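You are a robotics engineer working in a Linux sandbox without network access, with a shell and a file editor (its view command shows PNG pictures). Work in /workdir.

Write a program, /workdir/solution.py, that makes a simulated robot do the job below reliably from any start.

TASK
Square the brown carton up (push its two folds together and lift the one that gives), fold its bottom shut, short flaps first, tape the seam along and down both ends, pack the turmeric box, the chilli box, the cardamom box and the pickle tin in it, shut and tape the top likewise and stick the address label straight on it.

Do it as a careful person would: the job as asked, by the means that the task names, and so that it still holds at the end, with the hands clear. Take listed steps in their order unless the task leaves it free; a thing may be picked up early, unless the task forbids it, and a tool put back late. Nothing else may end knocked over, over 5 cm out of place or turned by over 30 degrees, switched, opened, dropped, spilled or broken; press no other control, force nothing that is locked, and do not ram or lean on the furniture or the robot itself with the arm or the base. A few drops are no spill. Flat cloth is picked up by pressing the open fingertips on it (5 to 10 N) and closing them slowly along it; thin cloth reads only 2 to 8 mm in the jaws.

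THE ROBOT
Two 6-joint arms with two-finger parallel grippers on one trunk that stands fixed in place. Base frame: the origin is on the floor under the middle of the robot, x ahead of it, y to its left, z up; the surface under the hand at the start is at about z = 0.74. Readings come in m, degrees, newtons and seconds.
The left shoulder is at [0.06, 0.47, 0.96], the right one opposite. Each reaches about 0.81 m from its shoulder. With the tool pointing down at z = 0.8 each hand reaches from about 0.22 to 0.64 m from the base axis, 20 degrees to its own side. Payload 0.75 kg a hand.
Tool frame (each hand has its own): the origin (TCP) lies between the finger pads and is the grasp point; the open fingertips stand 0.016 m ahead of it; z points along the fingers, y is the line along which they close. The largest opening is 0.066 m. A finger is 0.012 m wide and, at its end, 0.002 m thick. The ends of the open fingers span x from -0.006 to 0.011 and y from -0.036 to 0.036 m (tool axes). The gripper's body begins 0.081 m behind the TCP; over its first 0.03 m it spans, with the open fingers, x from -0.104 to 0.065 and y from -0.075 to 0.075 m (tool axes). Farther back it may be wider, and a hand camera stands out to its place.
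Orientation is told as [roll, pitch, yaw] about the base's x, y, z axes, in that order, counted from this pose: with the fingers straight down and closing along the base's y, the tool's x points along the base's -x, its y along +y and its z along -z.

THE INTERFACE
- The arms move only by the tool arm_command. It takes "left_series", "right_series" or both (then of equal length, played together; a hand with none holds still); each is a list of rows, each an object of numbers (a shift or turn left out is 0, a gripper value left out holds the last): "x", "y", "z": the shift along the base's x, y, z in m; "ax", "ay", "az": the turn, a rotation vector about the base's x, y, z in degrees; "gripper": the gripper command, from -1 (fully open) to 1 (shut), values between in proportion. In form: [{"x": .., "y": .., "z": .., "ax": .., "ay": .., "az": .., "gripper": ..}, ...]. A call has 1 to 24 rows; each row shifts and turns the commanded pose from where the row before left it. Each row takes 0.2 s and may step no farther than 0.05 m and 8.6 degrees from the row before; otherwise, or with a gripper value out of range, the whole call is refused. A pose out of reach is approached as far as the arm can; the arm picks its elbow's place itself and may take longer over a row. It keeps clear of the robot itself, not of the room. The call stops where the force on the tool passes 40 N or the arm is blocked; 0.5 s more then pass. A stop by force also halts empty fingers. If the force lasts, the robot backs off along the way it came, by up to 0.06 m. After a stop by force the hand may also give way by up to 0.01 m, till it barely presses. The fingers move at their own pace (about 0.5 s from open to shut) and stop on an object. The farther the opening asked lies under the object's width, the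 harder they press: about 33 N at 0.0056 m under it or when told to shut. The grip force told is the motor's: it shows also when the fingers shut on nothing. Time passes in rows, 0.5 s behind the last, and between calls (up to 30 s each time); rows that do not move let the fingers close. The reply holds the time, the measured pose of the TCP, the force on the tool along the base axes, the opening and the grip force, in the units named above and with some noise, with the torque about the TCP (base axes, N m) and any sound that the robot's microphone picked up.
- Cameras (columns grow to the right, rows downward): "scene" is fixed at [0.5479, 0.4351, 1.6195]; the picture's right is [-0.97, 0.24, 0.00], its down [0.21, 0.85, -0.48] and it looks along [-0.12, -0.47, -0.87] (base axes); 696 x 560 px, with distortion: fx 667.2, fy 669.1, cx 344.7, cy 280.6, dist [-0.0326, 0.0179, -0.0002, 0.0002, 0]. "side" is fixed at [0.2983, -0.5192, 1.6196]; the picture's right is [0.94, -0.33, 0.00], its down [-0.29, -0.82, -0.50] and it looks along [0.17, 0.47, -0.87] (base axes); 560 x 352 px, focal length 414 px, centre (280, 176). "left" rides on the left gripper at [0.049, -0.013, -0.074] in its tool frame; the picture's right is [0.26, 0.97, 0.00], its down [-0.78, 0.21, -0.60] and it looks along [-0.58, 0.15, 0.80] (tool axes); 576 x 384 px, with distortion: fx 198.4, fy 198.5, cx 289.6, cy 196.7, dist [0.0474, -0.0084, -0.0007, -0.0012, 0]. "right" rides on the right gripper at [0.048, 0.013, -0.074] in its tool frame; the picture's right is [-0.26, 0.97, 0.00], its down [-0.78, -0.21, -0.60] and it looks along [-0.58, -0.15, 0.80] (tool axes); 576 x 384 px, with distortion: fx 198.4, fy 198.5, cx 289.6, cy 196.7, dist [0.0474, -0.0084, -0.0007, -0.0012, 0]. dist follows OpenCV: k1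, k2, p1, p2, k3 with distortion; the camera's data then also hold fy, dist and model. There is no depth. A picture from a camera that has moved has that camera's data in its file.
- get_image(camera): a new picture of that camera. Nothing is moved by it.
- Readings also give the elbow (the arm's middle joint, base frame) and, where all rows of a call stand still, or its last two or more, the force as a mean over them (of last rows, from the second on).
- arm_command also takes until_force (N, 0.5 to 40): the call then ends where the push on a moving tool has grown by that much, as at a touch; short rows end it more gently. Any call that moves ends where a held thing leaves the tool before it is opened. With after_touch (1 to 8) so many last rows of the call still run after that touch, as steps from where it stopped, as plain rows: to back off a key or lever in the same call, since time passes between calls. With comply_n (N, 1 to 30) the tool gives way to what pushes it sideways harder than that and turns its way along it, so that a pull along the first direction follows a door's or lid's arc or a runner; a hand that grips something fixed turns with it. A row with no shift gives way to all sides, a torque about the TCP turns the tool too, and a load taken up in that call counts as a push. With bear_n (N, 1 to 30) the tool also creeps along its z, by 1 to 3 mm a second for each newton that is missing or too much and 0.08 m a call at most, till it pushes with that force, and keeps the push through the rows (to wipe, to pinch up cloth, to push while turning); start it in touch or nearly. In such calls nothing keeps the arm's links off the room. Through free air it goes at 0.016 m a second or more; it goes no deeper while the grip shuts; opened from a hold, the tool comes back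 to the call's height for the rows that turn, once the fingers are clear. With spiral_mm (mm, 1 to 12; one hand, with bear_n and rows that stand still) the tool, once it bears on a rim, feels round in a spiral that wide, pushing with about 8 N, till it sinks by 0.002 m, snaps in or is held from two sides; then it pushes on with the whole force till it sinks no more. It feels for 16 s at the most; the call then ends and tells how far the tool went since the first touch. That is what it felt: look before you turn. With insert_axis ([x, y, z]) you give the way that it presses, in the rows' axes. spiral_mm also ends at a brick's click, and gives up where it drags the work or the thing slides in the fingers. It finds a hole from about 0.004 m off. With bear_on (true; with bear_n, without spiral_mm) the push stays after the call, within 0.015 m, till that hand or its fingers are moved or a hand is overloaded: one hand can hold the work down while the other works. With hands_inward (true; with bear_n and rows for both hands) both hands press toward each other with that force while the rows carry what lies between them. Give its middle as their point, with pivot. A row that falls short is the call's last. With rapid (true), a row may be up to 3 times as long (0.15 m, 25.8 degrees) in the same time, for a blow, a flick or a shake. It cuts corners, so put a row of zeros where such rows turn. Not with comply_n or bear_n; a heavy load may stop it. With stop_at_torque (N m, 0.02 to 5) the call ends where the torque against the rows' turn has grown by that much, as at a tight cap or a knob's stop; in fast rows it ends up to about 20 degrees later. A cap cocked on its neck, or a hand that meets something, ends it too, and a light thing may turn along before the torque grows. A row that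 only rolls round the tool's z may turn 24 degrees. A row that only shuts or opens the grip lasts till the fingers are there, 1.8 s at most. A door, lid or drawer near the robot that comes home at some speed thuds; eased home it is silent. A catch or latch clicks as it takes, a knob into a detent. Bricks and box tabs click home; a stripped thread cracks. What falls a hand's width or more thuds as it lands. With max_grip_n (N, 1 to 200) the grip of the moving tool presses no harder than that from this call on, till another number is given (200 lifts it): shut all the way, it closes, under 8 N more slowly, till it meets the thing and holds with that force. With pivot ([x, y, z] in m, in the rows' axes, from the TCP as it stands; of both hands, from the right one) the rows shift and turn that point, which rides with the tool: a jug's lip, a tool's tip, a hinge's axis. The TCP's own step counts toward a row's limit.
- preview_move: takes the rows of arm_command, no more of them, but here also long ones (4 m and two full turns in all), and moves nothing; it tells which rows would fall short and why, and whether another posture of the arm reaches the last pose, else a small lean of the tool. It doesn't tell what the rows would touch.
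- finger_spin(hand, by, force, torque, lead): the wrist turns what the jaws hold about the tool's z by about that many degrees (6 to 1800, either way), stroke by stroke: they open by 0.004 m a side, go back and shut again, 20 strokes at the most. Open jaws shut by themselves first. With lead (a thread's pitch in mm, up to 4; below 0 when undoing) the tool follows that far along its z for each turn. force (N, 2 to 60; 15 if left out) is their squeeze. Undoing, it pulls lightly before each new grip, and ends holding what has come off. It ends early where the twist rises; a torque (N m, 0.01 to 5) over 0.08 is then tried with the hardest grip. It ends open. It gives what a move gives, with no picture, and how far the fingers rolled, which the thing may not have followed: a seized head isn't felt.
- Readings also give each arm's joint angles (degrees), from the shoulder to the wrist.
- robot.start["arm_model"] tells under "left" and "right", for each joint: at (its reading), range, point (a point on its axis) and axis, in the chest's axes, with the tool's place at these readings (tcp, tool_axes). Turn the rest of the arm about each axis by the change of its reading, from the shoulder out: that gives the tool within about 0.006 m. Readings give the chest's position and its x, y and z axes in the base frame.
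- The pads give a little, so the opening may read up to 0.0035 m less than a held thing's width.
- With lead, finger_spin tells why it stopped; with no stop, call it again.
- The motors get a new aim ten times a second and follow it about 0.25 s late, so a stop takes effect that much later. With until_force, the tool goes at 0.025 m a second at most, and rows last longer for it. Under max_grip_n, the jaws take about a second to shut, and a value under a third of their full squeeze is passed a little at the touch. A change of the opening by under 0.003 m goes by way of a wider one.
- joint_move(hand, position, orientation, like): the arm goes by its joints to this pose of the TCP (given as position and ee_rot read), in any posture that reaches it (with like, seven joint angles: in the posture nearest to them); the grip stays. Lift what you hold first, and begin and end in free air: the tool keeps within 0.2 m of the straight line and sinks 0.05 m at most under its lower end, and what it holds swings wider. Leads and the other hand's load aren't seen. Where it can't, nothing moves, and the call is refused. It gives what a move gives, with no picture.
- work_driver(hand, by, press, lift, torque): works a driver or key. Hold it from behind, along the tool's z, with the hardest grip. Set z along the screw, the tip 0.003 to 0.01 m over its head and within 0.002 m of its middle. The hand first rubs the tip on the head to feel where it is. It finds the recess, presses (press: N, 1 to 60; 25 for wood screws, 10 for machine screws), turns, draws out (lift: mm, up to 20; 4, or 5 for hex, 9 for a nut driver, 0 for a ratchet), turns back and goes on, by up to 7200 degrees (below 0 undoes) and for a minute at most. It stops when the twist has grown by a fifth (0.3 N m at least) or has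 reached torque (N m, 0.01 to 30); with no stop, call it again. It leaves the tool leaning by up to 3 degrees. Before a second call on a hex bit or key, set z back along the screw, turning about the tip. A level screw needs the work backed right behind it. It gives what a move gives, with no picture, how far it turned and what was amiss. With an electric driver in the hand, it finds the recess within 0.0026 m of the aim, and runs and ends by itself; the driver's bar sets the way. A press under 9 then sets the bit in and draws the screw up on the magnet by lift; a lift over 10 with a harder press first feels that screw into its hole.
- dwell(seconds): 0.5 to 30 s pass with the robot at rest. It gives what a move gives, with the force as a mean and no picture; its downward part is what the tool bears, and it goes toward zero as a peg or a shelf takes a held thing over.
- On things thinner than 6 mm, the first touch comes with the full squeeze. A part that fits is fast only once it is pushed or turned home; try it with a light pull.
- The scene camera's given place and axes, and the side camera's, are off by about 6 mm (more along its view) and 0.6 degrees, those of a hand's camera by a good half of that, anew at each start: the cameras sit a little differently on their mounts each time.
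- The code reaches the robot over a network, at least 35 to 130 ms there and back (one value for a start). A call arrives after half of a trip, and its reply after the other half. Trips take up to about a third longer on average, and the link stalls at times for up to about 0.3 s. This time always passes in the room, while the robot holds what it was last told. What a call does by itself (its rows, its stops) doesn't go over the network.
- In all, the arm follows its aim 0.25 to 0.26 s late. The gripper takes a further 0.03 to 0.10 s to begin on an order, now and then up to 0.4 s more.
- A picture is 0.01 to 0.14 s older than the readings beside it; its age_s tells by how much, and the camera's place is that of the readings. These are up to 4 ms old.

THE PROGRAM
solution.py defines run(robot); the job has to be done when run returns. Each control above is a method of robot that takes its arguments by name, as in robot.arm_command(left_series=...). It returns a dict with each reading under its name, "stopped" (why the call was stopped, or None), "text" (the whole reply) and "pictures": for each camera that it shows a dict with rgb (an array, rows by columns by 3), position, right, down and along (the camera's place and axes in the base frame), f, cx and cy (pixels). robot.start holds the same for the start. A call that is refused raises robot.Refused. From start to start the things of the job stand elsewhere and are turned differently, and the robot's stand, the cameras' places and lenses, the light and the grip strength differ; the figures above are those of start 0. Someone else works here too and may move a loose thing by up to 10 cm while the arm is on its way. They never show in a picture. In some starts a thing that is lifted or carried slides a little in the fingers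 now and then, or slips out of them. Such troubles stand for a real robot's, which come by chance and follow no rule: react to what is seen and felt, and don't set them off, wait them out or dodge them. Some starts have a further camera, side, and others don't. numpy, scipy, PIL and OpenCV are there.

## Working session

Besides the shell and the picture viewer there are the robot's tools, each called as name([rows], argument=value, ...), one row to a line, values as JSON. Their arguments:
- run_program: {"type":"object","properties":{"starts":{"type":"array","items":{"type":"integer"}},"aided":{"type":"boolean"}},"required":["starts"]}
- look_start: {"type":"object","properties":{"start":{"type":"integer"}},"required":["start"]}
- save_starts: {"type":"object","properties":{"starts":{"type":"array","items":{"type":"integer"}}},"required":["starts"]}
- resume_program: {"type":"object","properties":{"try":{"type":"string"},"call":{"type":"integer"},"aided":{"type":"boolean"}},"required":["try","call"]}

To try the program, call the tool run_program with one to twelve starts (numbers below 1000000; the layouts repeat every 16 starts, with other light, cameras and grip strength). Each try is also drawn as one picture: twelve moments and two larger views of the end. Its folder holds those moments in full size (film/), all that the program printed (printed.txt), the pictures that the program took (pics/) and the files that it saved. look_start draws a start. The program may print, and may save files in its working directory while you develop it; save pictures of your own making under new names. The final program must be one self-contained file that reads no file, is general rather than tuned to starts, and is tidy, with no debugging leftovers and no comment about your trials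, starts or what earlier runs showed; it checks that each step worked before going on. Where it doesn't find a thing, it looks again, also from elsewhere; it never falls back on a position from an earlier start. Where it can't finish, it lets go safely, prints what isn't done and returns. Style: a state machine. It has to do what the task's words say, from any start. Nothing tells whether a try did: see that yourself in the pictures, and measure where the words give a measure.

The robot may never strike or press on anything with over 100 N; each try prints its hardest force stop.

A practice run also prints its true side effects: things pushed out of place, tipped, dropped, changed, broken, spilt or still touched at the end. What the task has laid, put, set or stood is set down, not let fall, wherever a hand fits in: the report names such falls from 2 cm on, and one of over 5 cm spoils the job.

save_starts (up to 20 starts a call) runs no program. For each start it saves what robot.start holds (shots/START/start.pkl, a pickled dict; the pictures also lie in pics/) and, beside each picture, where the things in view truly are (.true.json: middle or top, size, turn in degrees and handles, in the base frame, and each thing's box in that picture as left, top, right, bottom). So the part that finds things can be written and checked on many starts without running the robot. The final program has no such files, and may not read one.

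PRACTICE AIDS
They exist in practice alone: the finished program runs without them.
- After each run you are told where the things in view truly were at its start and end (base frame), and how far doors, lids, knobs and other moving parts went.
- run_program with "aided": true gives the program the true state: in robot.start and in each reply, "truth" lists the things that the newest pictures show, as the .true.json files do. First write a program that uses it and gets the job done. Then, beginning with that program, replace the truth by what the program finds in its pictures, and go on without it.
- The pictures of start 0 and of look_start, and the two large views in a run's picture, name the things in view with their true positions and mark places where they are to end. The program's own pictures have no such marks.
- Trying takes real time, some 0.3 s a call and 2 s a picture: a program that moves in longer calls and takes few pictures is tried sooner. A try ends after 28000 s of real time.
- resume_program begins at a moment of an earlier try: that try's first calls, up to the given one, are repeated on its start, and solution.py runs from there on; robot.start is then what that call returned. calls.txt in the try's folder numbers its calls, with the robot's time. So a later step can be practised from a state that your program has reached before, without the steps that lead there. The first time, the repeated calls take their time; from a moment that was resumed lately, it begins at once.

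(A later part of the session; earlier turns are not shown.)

View /workdir/v/a.png

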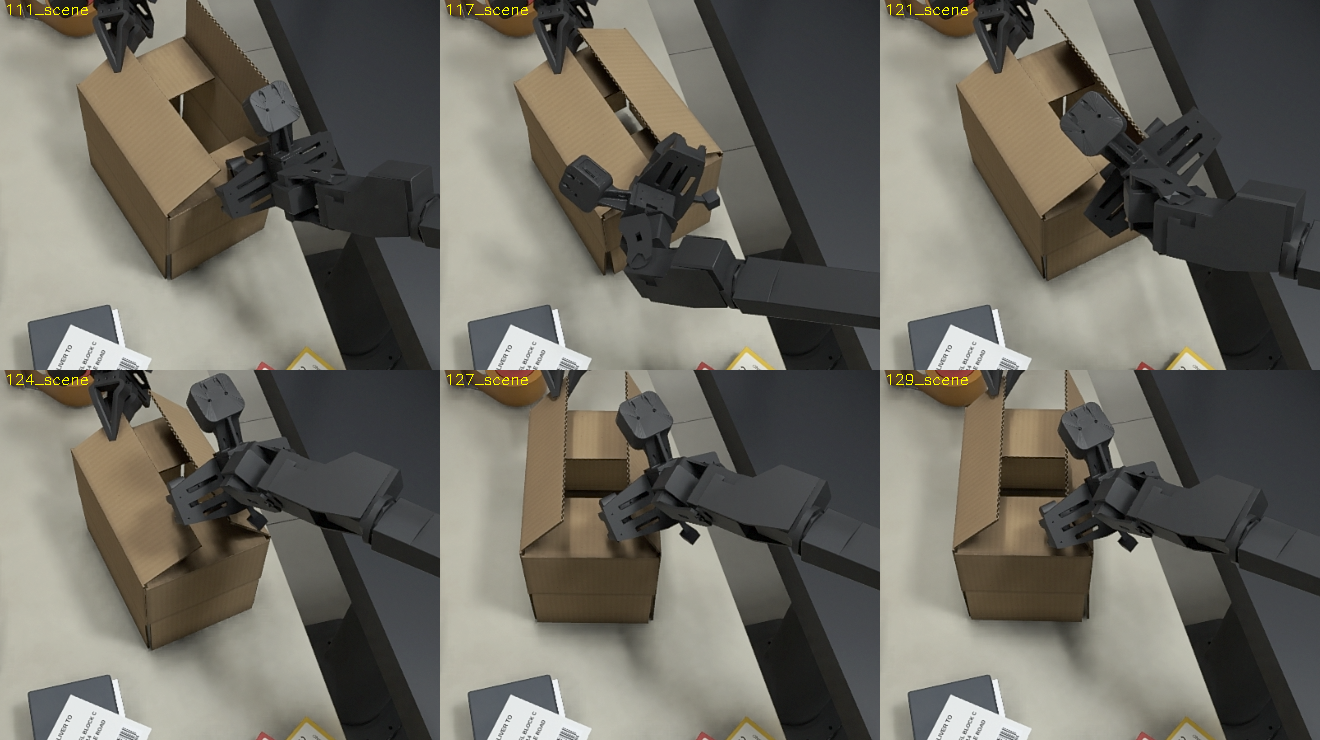

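```bash
cd /workdir; ls; ls dev; wc -l dev/*.py; cat dev/mk.sh dev/lg.sh dev/pv.sh
```

```text
__pycache__
dev
pics
runs
shots
solution.py
start0
v
c1.py
c2.py
c3.py
c4.py
c5.py
cam.py
dry.py
e1.py
e10.py
e11.py
e12.py
e13.py
e14.py
e15.py
e2.py
e3.py
e4.py
e5.py
e6.py
e7.py
e8.py
e9.py
last.sh
lg.sh
lib0.py
lib1.py
mk.sh
mont.py
pnp.pkl
pv.sh
tail.py
   13 dev/c1.py
   47 dev/c2.py
   19 dev/c3.py
   34 dev/c4.py
   18 dev/c5.py
   36 dev/cam.py
   25 dev/dry.py
   25 dev/e1.py
   15 dev/e10.py
   19 dev/e11.py
   27 dev/e12.py
    2 dev/e13.py
   18 dev/e14.py
   26 dev/e15.py
   21 dev/e2.py
   24 dev/e3.py
   17 dev/e4.py
   23 dev/e5.py
   23 dev/e6.py
   24 dev/e7.py
    9 dev/e8.py
   21 dev/e9.py
   89 dev/lib0.py
  100 dev/lib1.py
   20 dev/mont.py
    2 dev/tail.py
  697 total
#!/bin/bash
# mk.sh exp [run call]
cd /workdir; cat dev/lib0.py dev/lib1.py $1 dev/tail.py > solution.py
if [ -n "$2" ] && [ -f runs/$2*/cmd.txt ]; then python3 - $2 $3 >> solution.py <<'P'
import sys,glob,json
R=glob.glob('/workdir/runs/'+sys.argv[1]+'*')[0]
t=[float(l.split()[1]) for l in open(R+'/calls.txt') if l.split()[0]==sys.argv[2]][0]
print('RESUME =',[d for d in map(json.loads,open(R+'/cmd.txt')) if d['t']<=t+.11][-1])
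P
fi
python3 dev/dry.py $2 $3 2>&1 | tail -8; date
#!/bin/bash
R=$(/workdir/dev/last.sh); date; echo $R; cat $R/log.txt; ls $R/pics | grep png | sed 's/.png//' | tr '\n' ' '; tail -1 $R/calls.txt
#!/bin/bash
# pv.sh n cols scale [pattern] : montage of the last n pictures of the last run
cd /workdir; P=$(dev/last.sh)/pics; python3 dev/mont.py v/a.png $2 $3 $(ls $P/*$4*.png | tail -$1 | sed "s/\$/$5/")
```

```bash
cd /workdir; cat dev/lib0.py; cat dev/lib1.py
```

```text
import numpy as np, json, pickle, time
import cv2
from scipy.spatial.transform import Rotation as Rot
np.set_printoptions(precision=4, suppress=True, linewidth=160)
R0 = np.array([[-1., 0, 0], [0, 1, 0], [0, 0, -1]])
def unit(v):
    v = np.asarray(v, float); return v / np.linalg.norm(v)
def rpy2R(rpy): return Rot.from_euler('xyz', rpy, degrees=True).as_matrix() @ R0
def R2rpy(R): return Rot.from_matrix(R @ R0.T).as_euler('xyz', degrees=True)
def rot(axis, deg): return Rot.from_rotvec(unit(axis) * np.radians(deg)).as_matrix()
def frame(z, x):
    z = unit(z); x = np.asarray(x, float); x = unit(x - z * (x @ z))
    return np.column_stack([x, np.cross(z, x), z])
class Bot:
    def __init__(s, robot):
        s.r = robot; s.last = robot.start
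        s.cmd = {h: s.pose(h) for h in ('left', 'right')}
    def pose(s, h): return np.array(s.last[h + '_position']), rpy2R(s.last[h + '_ee_rot'])
    def show(s, tag=''):
        for h in ('left', 'right'):
            p, R = s.pose(h); pc, Rc = s.cmd[h]
            print(tag, h, 't', s.last['t'], p, 'err', (p - pc) * 1000, np.degrees(Rot.from_matrix(R @ Rc.T).as_rotvec()).round(1), 'F', s.last[h + '_ft_force'], 'q', s.last[h + '_joint angles'], 'w', s.last[h+'_gripper_width'], s.last['stopped'])
    def move(s, left=None, right=None, step=0.03, ang=6, still=0, **kw):
        goals = {h: g for h, g in (('left', left), ('right', right)) if g is not None}
        n = 1; d = {}
        for h, g in goals.items():
            p, R = s.cmd[h]
            gp = p if g[0] is None else np.array(g[0], float); gR = R if g[1] is None else g[1]
            d[h] = (gp - p, np.degrees(Rot.from_matrix(gR @ R.T).as_rotvec()), g[2] if len(g) > 2 else None)
            n = max(n, int(np.ceil(np.linalg.norm(d[h][0]) / step)), int(np.ceil(np.linalg.norm(d[h][1]) / ang)))
            s.cmd[h] = (gp, gR)
        ser = {}
        for h, (dp, dr, g) in d.items():
            row = dict(zip(('x', 'y', 'z', 'ax', 'ay', 'az'), map(float, np.r_[dp, dr] / n)))
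            if g is not None: row['gripper'] = g
            ser[h] = [row] * n + [{'x': 0.0}] * still
        for i in range(0, n + still, 24):
            s.last = s.r.arm_command(**{h + '_series': v[i:i + 24] for h, v in ser.items()}, **kw)
            if s.last['stopped']: print('STOPPED', s.last['stopped']); break
        return s.last
LOG = open('log.txt', 'w')
def log(*a):
    print(*a, file=LOG); LOG.flush()
def _show(s, tag='', hands=('left','right')):
    for h in hands:
        p, R = s.pose(h); pc, Rc = s.cmd[h]
        log(tag, h[0], 't', s.last['t'], p, 'err', ((p - pc) * 1000).round(0), np.degrees(Rot.from_matrix(R @ Rc.T).as_rotvec()).round(1), 'F', s.last[h + '_ft_force'], 'q', np.round(s.last[h + '_joint angles']).astype(int), 'w', s.last[h+'_gripper_width'], s.last['stopped'] or '', [ (k,v) for k,v in s.last.items() if 'sound' in k or 'hear' in k] or '')
Bot.show = _show
def look(b, tag, *cams):
    th = {}
    for c in cams or ('scene',):
        r = b.r.get_image(camera=c)
        for t in r.get('truth') or []: th[t['name']] = t
    s = ''
    for n in sorted(th):
        t = th[n]
        if 'now' in t: s += ' %s=%d' % (''.join(w[0] for w in n.split()[2:]), t['now'])
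    for n in ('brown carton', 'red tape gun'):
        if n in th: s += ' | %s %s yaw %s tilt %s' % (n, th[n]['centre'], th[n]['yaw'], th[n]['tilt'])
    log('LOOK', tag, s, [n for n in th if 'tape' in n and 'gun' not in n] or '')
    return th
def tip(p, R, g=None):
    return (np.array(p) - 0.016 * R[:, 2], R, g)
SH = {'left': np.array([0.06, 0.47, 0.96]), 'right': np.array([0.06, -0.47, 0.96])}
SG = {'left': -1., 'right': 1.}
QLO = np.array([-175, -104, 2, -175, -105, -175.]); QHI = np.array([175, 70, 178, 175, 126, 175.])
def Rx(a): c, s = np.cos(a), np.sin(a); return np.array([[1, 0, 0], [0, c, -s], [0, s, c]])
def Ry(a): c, s = np.cos(a), np.sin(a); return np.array([[c, 0, s], [0, 1, 0], [-s, 0, c]])
def Rz(a): c, s = np.cos(a), np.sin(a); return np.array([[c, -s, 0], [s, c, 0], [0, 0, 1]])
def fk(h, q, full=False):
    q = np.radians(q); g = SG[h]
    R1 = Rz(g * q[0]); R2 = R1 @ Ry(q[1]); e = SH[h] + R2 @ [0.05955, 0, 0.3]
    R3 = R2 @ Ry(q[2]); w = e + R3[:, 2] * 0.3
    R4 = R3 @ Rz(g * q[3]); R5 = R4 @ Ry(q[4]); R6 = R5 @ Rz(g * q[5])
    p = w + R6[:, 2] * 0.1997
    if full: return p, R6, np.array([SH[h], SH[h], e, w, w, w]), np.array([g * R1[:, 2], R2[:, 1], R3[:, 1], g * R4[:, 2], R5[:, 1], g * R6[:, 2]])
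    return p, R6
def ik(h, p, R, flip=False):
    g = SG[h]; w = p - R[:, 2] * 0.1997 - SH[h]
    yaw = np.arctan2(w[1], w[0]); r = np.hypot(w[0], w[1]); d = np.linalg.norm(w)
    a = np.hypot(0.3, 0.05955); off = np.arctan2(0.05955, 0.3)
    c = (d * d - a * a - 0.09) / (0.6 * a)
    if abs(c) > 1: return None
    el = np.arccos(c); sh = np.arctan2(r, w[2]) - np.arctan2(0.3 * np.sin(el), a + 0.3 * c)
    M = (Rz(yaw) @ Ry(sh + el)).T @ R
    s = -1 if flip else 1
    q4 = np.arctan2(s * M[1, 2], s * M[0, 2]); q5 = s * np.arccos(np.clip(M[2, 2], -1, 1)); q6 = np.arctan2(s * M[2, 1], -s * M[2, 0])
    return np.degrees([g * yaw, sh - off, el + off, g * q4, q5, g * q6])
def inlim(q, m=3): return q is not None and bool(np.all(q > QLO + m) and np.all(q < QHI - m))
OFF = {'right': np.array([-1.1, -0.2, 0.9, 3.5, -2.7, -3.6]), 'left': np.array([1.5, -0.8, 1.3, -2.1, -3.7, -2.2])}
sn = lambda a: np.sin(np.radians(a)); cs = lambda a: np.cos(np.radians(a))
def rv(R): return np.degrees(Rot.from_matrix(R).as_rotvec())
def vr(v): return Rot.from_rotvec(np.radians(v)).as_matrix()
PLAY = np.array([.15, .85, .45, .05, .15, .15])
TIP = np.array([0.002, 0, 0.016])
class B2:
    def __init__(s, robot):
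        s.r = robot; s.last = robot.start
        if 'left_position' not in s.last: s.last = robot.dwell(seconds=0.5)
        s.d = {h: np.zeros(6) for h in SH}; s.cmd = {}; s.aim = {}; s.qa = {}; s.pt = {h: TIP for h in SH}
        for h in SH: s.sync(h)
        s.f = open('cmd.txt', 'w')
        if 'RESUME' in globals():
            for h in SH: s.d[h] = np.array(RESUME[h][2]); s.cmd[h] = (np.array(RESUME[h][0]), np.array(RESUME[h][1])); s.aim[h] = (np.array(RESUME[h][3]), np.array(RESUME[h][4])); s.pt[h] = np.array(RESUME[h][5])
    def save(s):
        print(json.dumps({'t': s.last['t'], **{h: [np.array(x).tolist() for x in (*s.cmd[h], s.d[h], *s.aim[h], s.pt[h])] for h in SH}}), file=s.f, flush=True)
    def J(s, h, *W):
        q0 = s.qa[h]; out = []; R = s.aim[h][1]
        for w in W:
            R = R if w[1] is None else w[1]; q = ik(h, np.array(w[0]) - R @ s.pt[h], R); assert q is not None, ('unreach', h, w[0])
            n = int(np.abs(q - q0).max() / 6) + 1
            for i in range(1, n + 1):
                p, Ri = fk(h, q0 + (q - q0) * i / n); out.append((p + Ri @ s.pt[h], Ri) + tuple(w[2:]))
            q0 = q
        return out
    def q(s, h):
        q0 = np.delete(s.last[h + '_joint angles'], 2)
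        return q0
    def read(s, h): return np.array(s.last[h + '_position']), rpy2R(s.last[h + '_ee_rot'])
    def pose(s, h): return fk(h, s.q(h) + OFF[h])
    def sync(s, h):
        s.cmd[h] = fk(h, s.q(h) + PLAY * s.d[h]); s.aim[h] = s.pose(h); s.qa[h] = s.q(h) + OFF[h]
    def point(s, h):
        p, R = s.pose(h); return p + R @ s.pt[h]
    def goal(s, h):
        p, R = s.aim[h]; return p + R @ s.pt[h], R
    def show(s, tag='', hands=SH):
        for h in hands:
            p, R = s.pose(h); g, Rc = s.goal(h)
            log(tag, h[0], 't', s.last['t'], s.point(h).round(3), 'err', np.int32(np.round((s.point(h) - g) * 1000)), rv(R @ Rc.T).round(0), 'F', np.int32(s.last[h + '_ft_force']), 'q', np.int32(s.q(h)), 'w', s.last[h + '_gripper_width'], (s.last['stopped'] or '')[:75], [(k, v) for k, v in s.last.items() if k not in KNOWN and not k.startswith(('left', 'right', 'stopped'))] or '')
    def go(s, left=None, right=None, v=0.035, w=7, still=0, tag=None, **kw):
        W = {h: (g if isinstance(g, list) else [g]) for h, g in (('left', left), ('right', right)) if g is not None}
        cur = {h: s.goal(h) for h in W}; rows = {h: [] for h in W}; st = {h: [] for h in W}
        for k in range(max(len(g) for g in W.values())):
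            d = {}; n = 1
            for h, g in W.items():
                g = g[k] if k < len(g) else (None, None); p, R = cur[h]
                gp = p if g[0] is None else np.array(g[0], float); gR = R if g[1] is None else g[1]
                a = rv(gR @ R.T); d[h] = (p, R, gp - p, a, g[2] if len(g) > 2 else None); cur[h] = (gp, gR)
                L = np.linalg.norm(gp - p); A = np.linalg.norm(a)
                n = max(n, int(np.ceil(max(L / v, A / w, (L + np.radians(A) * np.linalg.norm(s.pt[h])) / .04))))
            for h, (p, R, dp, a, g) in d.items():
                for i in range(1, n + 1):
                    Ri = vr(a * i / n) @ R; pi = p + dp * i / n - Ri @ s.pt[h]
                    qs = [q for q in (ik(h, pi, Ri), ik(h, pi, Ri, True)) if q is not None]
                    assert qs, ('unreachable', h, pi)
                    q = min(qs, key=lambda q: np.abs(q - s.qa[h]).sum())
                    if not inlim(q - OFF[h], 0) or np.abs(q - s.qa[h]).max() > 40: log('   LIMIT/JUMP', h, q.round(0))
                    s.d[h] = np.clip(s.d[h] + (q - s.qa[h]) / .15, -1, 1); s.qa[h] = q; pc, Rc = fk(h, q - OFF[h] + PLAY * s.d[h]); p0, Q0 = s.cmd[h]
                    x = pc - p0; t = rv(Rc @ Q0.T); x *= min(1, .0499 / (np.linalg.norm(x) + 1e-9)); t *= min(1, 8.55 / (np.linalg.norm(t) + 1e-9))
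                    s.cmd[h] = (p0 + x, vr(t) @ Q0); s.aim[h] = (pi, Ri)
                    row = dict(zip(('x', 'y', 'z', 'ax', 'ay', 'az'), map(float, np.r_[x, t])))
                    if g is not None: row['gripper'] = float(np.clip(1 - 2 * g / 0.066, -1, 1))
                    rows[h].append(row)
        for h in rows: rows[h] += [{'x': 0.0}] * still
        for i in range(0, len(rows[h]), 24):
            s.last = s.r.arm_command(**{h + '_series': r[i:i + 24] for h, r in rows.items()}, **kw)
            if s.last['stopped']:
                s.show('STOP', W)
                for h in W: s.sync(h)
                s.save(); return s.last
        s.save()
        if tag is not None: s.show(tag, W)
        return s.last
    def fix(s, *hands, tag=None):
        g = {h: s.goal(h) for h in hands}
        for h in hands: s.sync(h)
        s.go(**g, tag=tag, still=1)
KNOWN = {'stopped', 'text', 't', 'chest position', 'chest axes', 'pictures', 'truth'}
def carry(b, c, steps, **kw):
    """steps: list of (shift, rotvec) applied in turn to both hands about the point c"""
    c = np.array(c, float); W = {h: [] for h in SH}; cur = {h: b.goal(h) for h in SH}
    for d, r in steps:
        d = np.array(d, float); r = np.array(r, float); n = max(1, int(np.ceil(np.linalg.norm(r) / 6)))
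        for i in range(n):
            Q = vr(r / n)
            for h in SH:
                p, R = cur[h]; cur[h] = (c + Q @ (p - c) + d / n, Q @ R); W[h].append(cur[h])
            c = c + d / n
    return b.go(**W, **kw)
def by(b, h, d, *a): return (b.goal(h)[0] + d, None) + a
class Rec:
    def __init__(s, r): s._r = r; s.start = r.start; s.Refused = r.Refused; s.f = open('q.txt', 'w')
    def __getattr__(s, n):
        def f(**k):
            o = getattr(s._r, n)(**k)
            if 'left_position' in o: print(json.dumps({k: v for k, v in o.items() if k.startswith(('left', 'right')) or k == 't'}, default=float), file=s.f, flush=True)
            return o
        return f
```

```bash
cd /workdir; cat dev/e15.py; cat dev/e12.py; cat dev/e7.py
```

```text
def run(robot):
    b = B2(robot); Z=np.array([0,0,1.])
    psi=18; S=np.array([-sn(psi),cs(psi),0]); T=np.array([cs(psi),sn(psi),0])
    C=np.array([.33,-.108,.876])+.087*T+.047*Z
    P=lambda s,t,z: C+s*S+t*T+z*Z
    RL=lambda a: frame(-S*sn(a)-Z*cs(a),S-Z)
    RR=lambda a: frame(T*sn(a)-Z*cs(a),-T-Z)
    b.go(left=[(P(.07,0,.04),None),(P(.095,0,.07),None,.025)]); b.fix('left')
    b.go(left=[(P(.1,-.04,.035),None),(P(.092,-.04,.015),None),(P(.088,-.04,-.005),None),(P(.09,-.04,-.022),None)],v=.012,tag='hold')
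    b.go(right=[(P(-.07,0,.03),None),(P(-.1,0,.12),None,.066),(P(-.12,.015,.12),RR(15)),(P(-.12,.015,.05),None)]); b.fix('right')
    b.go(right=[(P(-.118,.015,0),None),(P(-.12,.015,-.03),None)],v=.01,tag='in')
    b.go(right=(None,None,.0),tag='pinch')
    b.go(right=(None,None,.066)); b.go(right=(P(-.116,.015,.12),None)); look(b,'up','scene')
    def gp(e,g,a,back=0,gam=55):
        gam=55 if e<0 else 45
        rad=-g*T*sn(a)+Z*cs(a); z=-e*S*sn(gam)-rad*cs(gam)
        return P(e*.088,g*.087,.004)+.055*rad-back*z, frame(z,-rad*e)
    b.go(right=(P(-.17,.0,.12),None)); b.go(right=b.J('right',(gp(-1,1,0)[0]-.06*S,gp(-1,1,0)[1],.04)),tag='preK'); b.go(right=gp(-1,1,0),v=.015); b.go(right=(None,None,0),tag='gripK')
    b.go(right=[gp(-1,1,a) for a in range(5,66,6)],tag='K'); look(b,'K','scene')
    b.go(left=[(P(.10,-.04,.0),None),(P(.13,-.04,.03),None),(P(.16,-.04,.07),None,.04),gp(1,-1,0,.06)],v=.02); b.go(left=gp(1,-1,0),v=.015); b.go(left=(None,None,0),tag='gripF')
    b.go(left=[gp(1,-1,a) for a in range(5,72,6)],tag='F'); look(b,'F','scene')
    b.go(left=[gp(1,-1,a) for a in range(65,31,-6)]); b.go(left=(None,None,.03)); b.go(left=gp(1,-1,35,.06)); look(b,'Frel','scene')
    b.go(left=[(P(.15,-.1,.11),RL(40),.066),(P(.04,-.11,.10),None),(P(.04,-.11,.06),None)])
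    b.go(left=[(P(.04,-.08,.058),None),(P(.04,-.05,.048),None),(P(.04,0,.048),None),(P(.04,0,.028),None)],v=.01,tag='sweep'); look(b,'sweep','scene')
    b.go(right=(None,None,.016)); b.go(right=gp(-1,1,65,.06),v=.015); look(b,'Krel','scene')
    b.go(left=(P(.04,0,-.002),None),v=.01,tag='k2'); look(b,'end','scene')
def run(robot):
    b = B2(robot); Z=np.array([0,0,1.])
    psi=20; S=np.array([-sn(psi),cs(psi),0]); T=np.array([cs(psi),sn(psi),0])
    b.go(left=by(b,'left',[.007,0,0]),right=by(b,'right',[-.007,0,0]))
    carry(b,[.41,.02,1],[([0,-.1,0],[0,0,psi]),([0,0,-.014],[0,0,0])],tag='yaw')
    b.go(left=(None,None,.05),right=(None,None,.05))
    b.go(left=by(b,'left',.045*Z-.04*T),right=by(b,'right',.06*Z-.04*T)); th=look(b,'rel','side')
    if th['brown carton']['tilt']==0: th['brown carton']={'yaw':-70,'centre':np.array([.41,-.08,.876])-.087*T}
    psi=th['brown carton']['yaw']+90; S=np.array([-sn(psi),cs(psi),0]); T=np.array([cs(psi),sn(psi),0])
    C=np.array(th['brown carton']['centre'])+.087*T+.047*Z
    P=lambda s,t,z: C+s*S+t*T+z*Z
    RL=lambda a: frame(-S*sn(a)-Z*cs(a),S-Z)
    RS=lambda a: frame(S*sn(a)-Z*cs(a),-S-Z)
    RR=lambda a: frame(T*sn(a)-Z*cs(a),-T-Z)
    b.go(left=[(P(.16,-.03,.11),None),(P(.15,0,.11),RL(50),.06),(P(.14,0,.06),None)],right=[(P(-.15,0,.12),RS(50),.06),(P(-.14,0,.06),None)],tag='pre')
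    A=(0,20,45,70,92,110); r=.06
    b.go(left=[(P(.123-r*sn(a),0,.003+r*cs(a)),None) for a in A],right=[(P(-.123+r*sn(a),0,.003+r*cs(a)),None) for a in A],v=.01,tag='short'); look(b,'short','side')
    b.go(left=[(P(.07,0,.03),None),(P(.095,0,.05),None,.025),(P(.1,.04,.035),None),(P(.092,.04,.015),None),(P(.088,.04,-.005),None),(P(.09,.04,-.028),None)],v=.012,tag='hold'); look(b,'hold','scene')
    b.go(right=[(P(-.07,0,.03),None),(P(-.1,0,.12),None,.066),(P(-.12,.015,.12),RR(15)),(P(-.12,.015,.04),None)])
    b.go(right=[(P(-.116,.015,0),None),(P(-.118,.015,-.03),None)],v=.01,tag='in'); look(b,'in','scene')
    b.go(right=(None,None,.03)); look(b,'p30','scene')
    b.go(right=(None,None,.0),tag='pinch'); look(b,'p0','scene')
    b.go(right=(None,None,.066)); b.go(right=(P(-.116,.015,.12),None)); look(b,'up','scene')
    r=.07
    b.go(right=[(P(-.05,-.12,.13),RR(40),.066),(P(.06,-.12,.11),None),(P(.06,-.10,r),None)])
    for A in ((10,20,35),(50,65,80,90)):
        b.go(right=[(P(.06,-.089+r*sn(a),.006+r*cs(a)),None) for a in A],v=.01,tag=A[-1]); look(b,'F','scene')
def run(robot):
    b = B2(robot)
    X=0.446; yA=0.035; yB=-0.205; yC=-0.375; Z=0.743
    RR=lambda a: frame([0,sn(a),-cs(a)],[0,-1,-1])
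    RL=lambda a: frame([0,-sn(a),-cs(a)],[0,1,-1])
    b.go(left=[([.313,yA+0.012,0.86],RL(0),.05),([.313,yA+0.012,0.79],None)], right=[([X,yC-0.015,0.9],RR(18),.05),([X,yC-0.015,0.79],None)])
    b.fix('left','right')
    b.go(left=[([.313,yA+0.012,0.75],None),([.313,yA+0.2,0.75],None),([.313,yA+0.18,0.83],None),([X,yA+0.012,0.81],RL(5)),([X,yA+0.012,0.75],None),([X,yA+0.2,0.75],None),([X,yA+0.006,0.77],RL(20))],v=.02)
    b.go(left=([X,yA+0.006,0.742],None), right=([X,yC-0.012,0.745],None),v=.01,tag='down')
    b.go(right=([X,yC+0.018,0.746],None),v=.004); b.show('push')
    yB=-.196; r=.161
    def arc(a,r=r): return ([X,yB-r*cs(a),Z+r*sn(a)],RR(min(18+a*.8,70)))
    b.go(right=[arc(a) for a in (5,10,20,30)],v=.008,tag=30); look(b,30,'side')
    b.go(left=([X,yA+0.006,0.745],RL(46)),right=arc(45),v=.008,tag=45); look(b,45,'side')
    yB=-.203
    b.go(right=[arc(a,.158) for a in (60,75)],v=.01,tag=75); look(b,75,'side')
    b.go(left=([X,yA+0.006,0.755],RL(53)),right=[arc(a,.158) for a in (90,)],v=.01,tag=90); look(b,90,'side','scene')
    for a in (80,70,60):
        b.go(right=arc(a,.158),v=.01); look(b,a,'side')
    b.go(right=[arc(a,.158) for a in (75,90)],v=.01,tag=90)
    b.go(left=([X,yA+0.02,0.785],RL(70)),v=.01)
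    b.go(right=[arc(a,.158) for a in (100,110)],v=.01,tag=110); look(b,110,'side')
    for a in (100,90,80,70):
        b.go(right=arc(a,.158),v=.01); look(b,a,'side')
```

View /workdir/start0/pics/000_scene.png

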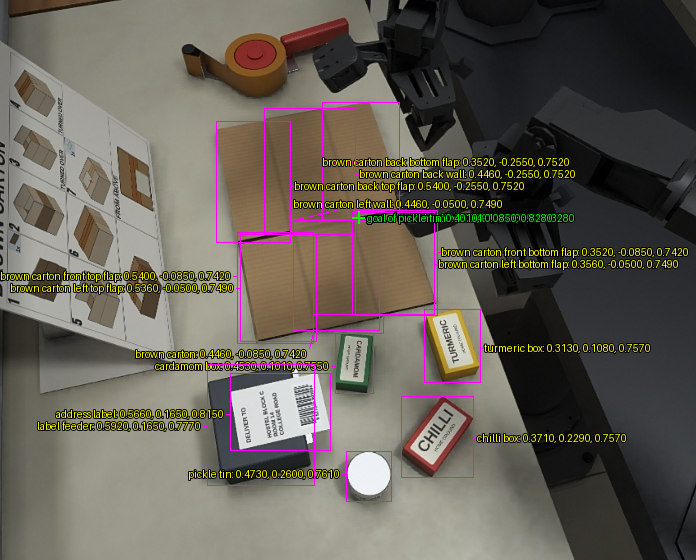

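View /workdir/v/a.png

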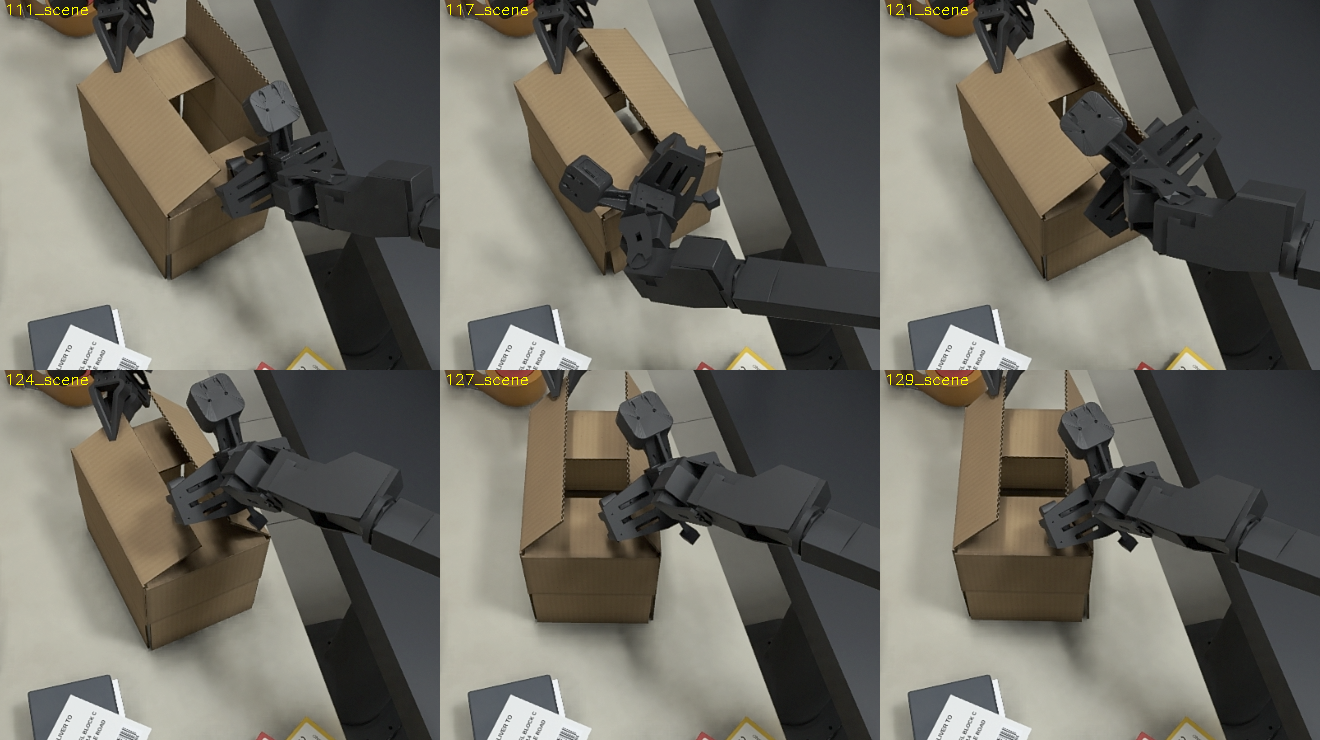

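```bash
cd /workdir; cat runs/023*/log.txt; cat runs/023*/calls.txt | tail -50; cat dev/dry.py dev/cam.py dev/tail.py
```

```text
hold l t 117.4 [ 0.349 -0.01   0.914] err [ 2 -2 13] [-1. -1. -0.] F [ 0  0 10] q [ 51  20 104  73  20 -79] w 0.0253  
in r t 126.0 [ 0.464 -0.188  0.899] err [0 3 6] [ 1. -1.  0.] F [1 1 6] q [37 20 90 -9 55 25] w 0.0658  
pinch r t 127.5 [ 0.464 -0.19   0.895] err [0 1 2] [ 0. -0.  0.] F [0 0 6] q [37 21 91 -9 55 25] w 0.0062  
LOOK up  bbf=0 bw=91 fbf=0 ftf=0 lbf=118 ltf=0 lw=89 rbf=91 rw=89 | brown carton [0.328, -0.108, 0.876] yaw -71.0 tilt 90 
preK r t 136.7 [ 0.54  -0.193  0.978] err [-1  2 -4] [-2.  1. -0.] F [-16  -4  -2] q [13 43 51 48 94 86] w 0.0395  
gripK r t 139.3 [ 0.523 -0.136  0.979] err [ 0  2 -3] [-2.  1. -0.] F [17  4  0] q [19 42 53 49 89 90] w 0.0025  
K r t 142.1 [ 0.476 -0.153  0.95 ] err [1 1 0] [-1.  2. -2.] F [2 1 3] q [ 19  21 112 100  57 -18] w 0.0026  
LOOK K  bbf=61 bw=89 fbf=0 lbf=118 ltf=0 lw=90 rbf=91 rtf=0 rw=90 | brown carton [0.323, -0.109, 0.876] yaw -73.0 tilt 90 
gripF l t 147.7 [ 0.302 -0.022  0.979] err [-1  2 -3] [ 1.  0. -0.] F [-6  9  0] q [ 59  12  97  19  30 -22] w 0.0025  
F l t 150.7 [ 0.354 -0.012  0.967] err [ 2 -4 22] [-2. -2.  1.] F [-5  4 14] q [ 35  36  84  87  76 -43] w 0.0034  
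LOOK F  bbf=74 bw=90 fbf=58 lbf=88 ltf=0 lw=89 rbf=91 rtf=0 rw=89 | brown carton [0.324, -0.106, 0.893] yaw -74.0 tilt 95 
LOOK Frel  bbf=63 btf=2 bw=91 fbf=27 lbf=87 lw=88 rbf=91 rtf=0 rw=88 | brown carton [0.324, -0.1, 0.876] yaw -74.0 tilt 90 
sweep l t 161.3 [ 0.388 -0.053  0.962] err [-12 -10  11] [-1. -0. -1.] F [-3  0 14] q [ 52  28  74  23  42 -29] w 0.0654  
LOOK sweep  bbf=64 bw=90 fbf=43 ftf=0 lbf=88 lw=89 rbf=91 rtf=0 rw=89 | brown carton [0.335, -0.099, 0.876] yaw -78.0 tilt 90 
LOOK Krel  bbf=40 bw=90 fbf=27 ftf=0 lbf=86 ltf=0 lw=89 rbf=91 rw=89 | brown carton [0.351, -0.087, 0.876] yaw -103.0 tilt 90 
k2 l t 165.2 [ 0.4   -0.044  0.931] err [ 0 -1 10] [-1. -1. -0.] F [ 0  0 13] q [ 50  30  78  24  37 -32] w 0.0659  
LOOK end  bbf=43 bw=90 fbf=23 ftf=-3 lbf=87 ltf=0 lw=89 rbf=91 rw=89 | brown carton [0.358, -0.091, 0.876] yaw -104.0 tilt 90 
54 81.6 s arm_command
55 83.2 s arm_command
56 84.3 s arm_command
57 85.3 s arm_command
58 85.4 s get_image
59 87.9 s arm_command
60 91.7 s arm_command
61 91.8 s get_image
62 96.0 s arm_command
63 96.9 s arm_command
64 98.5 s arm_command
65 100.1 s arm_command
66 101.3 s arm_command
67 101.3 s get_image
68 106.8 s arm_command
69 108.3 s arm_command
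70 112.2 s arm_command
71 113.6 s arm_command
72 114.6 s arm_command
73 117.4 s arm_command
74 122.4 s arm_command
75 123.4 s arm_command
76 126.0 s arm_command
77 127.5 s arm_command
78 128.7 s arm_command
79 130.3 s arm_command
80 130.4 s get_image
81 131.4 s arm_command
82 136.7 s arm_command
83 138.3 s arm_command
84 139.3 s arm_command
85 142.1 s arm_command
86 142.1 s get_image
87 145.1 s arm_command
88 146.7 s arm_command
89 147.7 s arm_command
90 150.7 s arm_command
91 150.7 s get_image
92 152.5 s arm_command
93 153.5 s arm_command
94 154.5 s arm_command
95 154.5 s get_image
96 157.5 s arm_command
97 161.3 s arm_command
98 161.3 s get_image
99 162.3 s arm_command
100 163.7 s arm_command
101 163.8 s get_image
102 165.2 s arm_command
103 165.2 s get_image
import sys,os,pickle,runpy,numpy as np,json
os.chdir('/tmp'); G=runpy.run_path('/workdir/solution.py'); fk,ik,vr,R2rpy=G['fk'],G['ik'],G['vr'],G['R2rpy']
class Fake:
    class Refused(Exception): pass
    def __init__(s):
        s.start=pickle.load(open(os.environ.get('ST') or '/workdir/shots/0/start.pkl','rb')); s.resume(); s.L=dict(s.start)
        s.q={h:np.delete(s.start[h+'_joint angles'],2) for h in ('left','right')}; s.c={h:fk(h,s.q[h]) for h in s.q}
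    def resume(s):
        if len(sys.argv)<3: return
        import glob; R=glob.glob('/workdir/runs/'+sys.argv[1]+'*')[0]
        t=[float(l.split()[1]) for l in open(R+'/calls.txt') if l.split()[0]==sys.argv[2]][0]
        s.start.update([d for d in map(json.loads,open(R+'/q.txt')) if d['t']<=t+.11][-1])
    def arm_command(s,**k):
        for h in s.q:
            for r in k.get(h+'_series',[]):
                p,R=s.c[h]; s.c[h]=(p+[r.get(a,0) for a in 'xyz'],vr([r.get('a'+a,0) for a in 'xyz'])@R)
                s.q[h]=min((ik(h,*s.c[h],f) for f in (0,1)),key=lambda q:abs(q-s.q[h]).sum())
                if s.q[h][2]<25: print('near stretch',h,s.c[h][0])
                if 'gripper' in r: s.L[h+'_gripper_width']=(1-r['gripper'])*.033
            s.L[h+'_joint angles']=list(np.insert(s.q[h],2,0)); s.L[h+'_position']=list(s.c[h][0]); s.L[h+'_ee_rot']=list(R2rpy(s.c[h][1]))
        return dict(s.L)
    def dwell(s,**k): return dict(s.L)
    def get_image(s,**k): return {'pictures':s.start.get('pictures'),'truth':json.load(open('/workdir/shots/0/pics/000_scene.true.json'))['things']}
G['run'](Fake())
L=[l for l in open('/tmp/log.txt') if 'LIMIT' in l]; print(''.join(L[:12]),'dry ok')
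import numpy as np, cv2, json, pickle
class Cam:
    def __init__(s, d):
        s.p=np.array(d['position'],float); s.R=np.array([d['right'],d['down'],d['along']],float)
        s.K=np.array([[d['f'],0,d['cx']],[0,d.get('fy',d['f']),d['cy']],[0,0,1]]); s.d=np.array(d.get('dist',[0]*5),float); s.rgb=d.get('rgb')
    def proj(s,P):
        P=np.asarray(P,float); Q=(P.reshape(-1,3)-s.p)@s.R.T
        x,y=Q[:,0]/Q[:,2],Q[:,1]/Q[:,2]; r2=x*x+y*y; k1,k2,p1,p2,k3=s.d
        f=1+k1*r2+k2*r2**2+k3*r2**3
        u=np.c_[(x*f+2*p1*x*y+p2*(r2+2*x*x))*s.K[0,0]+s.K[0,2],(y*f+p1*(r2+2*y*y)+2*p2*x*y)*s.K[1,1]+s.K[1,2]]
        u[(Q[:,2]<=0)|(r2>4.5)]=-1000
        return u.reshape(P.shape[:-1]+(2,))
    def ray(s,uv):
        n=cv2.undistortPoints(np.array(uv,float).reshape(-1,1,2),s.K,s.d).reshape(-1,2)
        return np.c_[n,np.ones(len(n))]@s.R
    def onz(s,uv,z):
        r=s.ray(uv); return s.p+r*((z-s.p[2])/r[:,2])[:,None]
    def top(s,z,x0=0.1,x1=0.9,y0=-0.8,y1=0.5,res=0.001):
        X,Y=np.meshgrid(np.arange(x1,x0,-res),np.arange(y1,y0,-res),indexing='ij')
        u=s.proj(np.dstack([X,Y,X*0+z])).astype(np.float32)
        return cv2.remap(s.rgb,u[...,0],u[...,1],cv2.INTER_CUBIC)
def load(f):
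    f=f.replace('.png','').replace('.json','')
    d=json.load(open(f+'.json')); d['rgb']=cv2.imread(f+'.png')[:,:,::-1].copy(); return Cam(d)
_G={}
def lib():
    if not _G:
        import os; c=os.getcwd(); os.chdir('/tmp'); exec(open('/workdir/dev/lib0.py').read()+open('/workdir/dev/lib1.py').read(),_G); os.chdir(c)
    return _G
def loadh(f,st=0):
    G=lib(); c=load(f); h='left' if 'left' in f.split('/')[-1] else 'right'
    S=pickle.load(open('/workdir/shots/%d/start.pkl'%st,'rb')); c0=Cam(S['pictures'][h]); p0=np.array(S[h+'_position']); R0=G['rpy2R'](S[h+'_ee_rot'])
    mp=R0.T@(c0.p-p0); mR=c0.R@R0
    R=c.R.T@mR; p=c.p-R@mp
    qs=[G['ik'](h,p,R,fl) for fl in (0,1)]; q=min(qs,key=lambda q:abs(q[3]))
    p,R=G['fk'](h,q+G['OFF'][h]); c.p=p+R@mp; c.R=mR@R.T; return c
_run = run
def run(robot): _run(Rec(robot))
```

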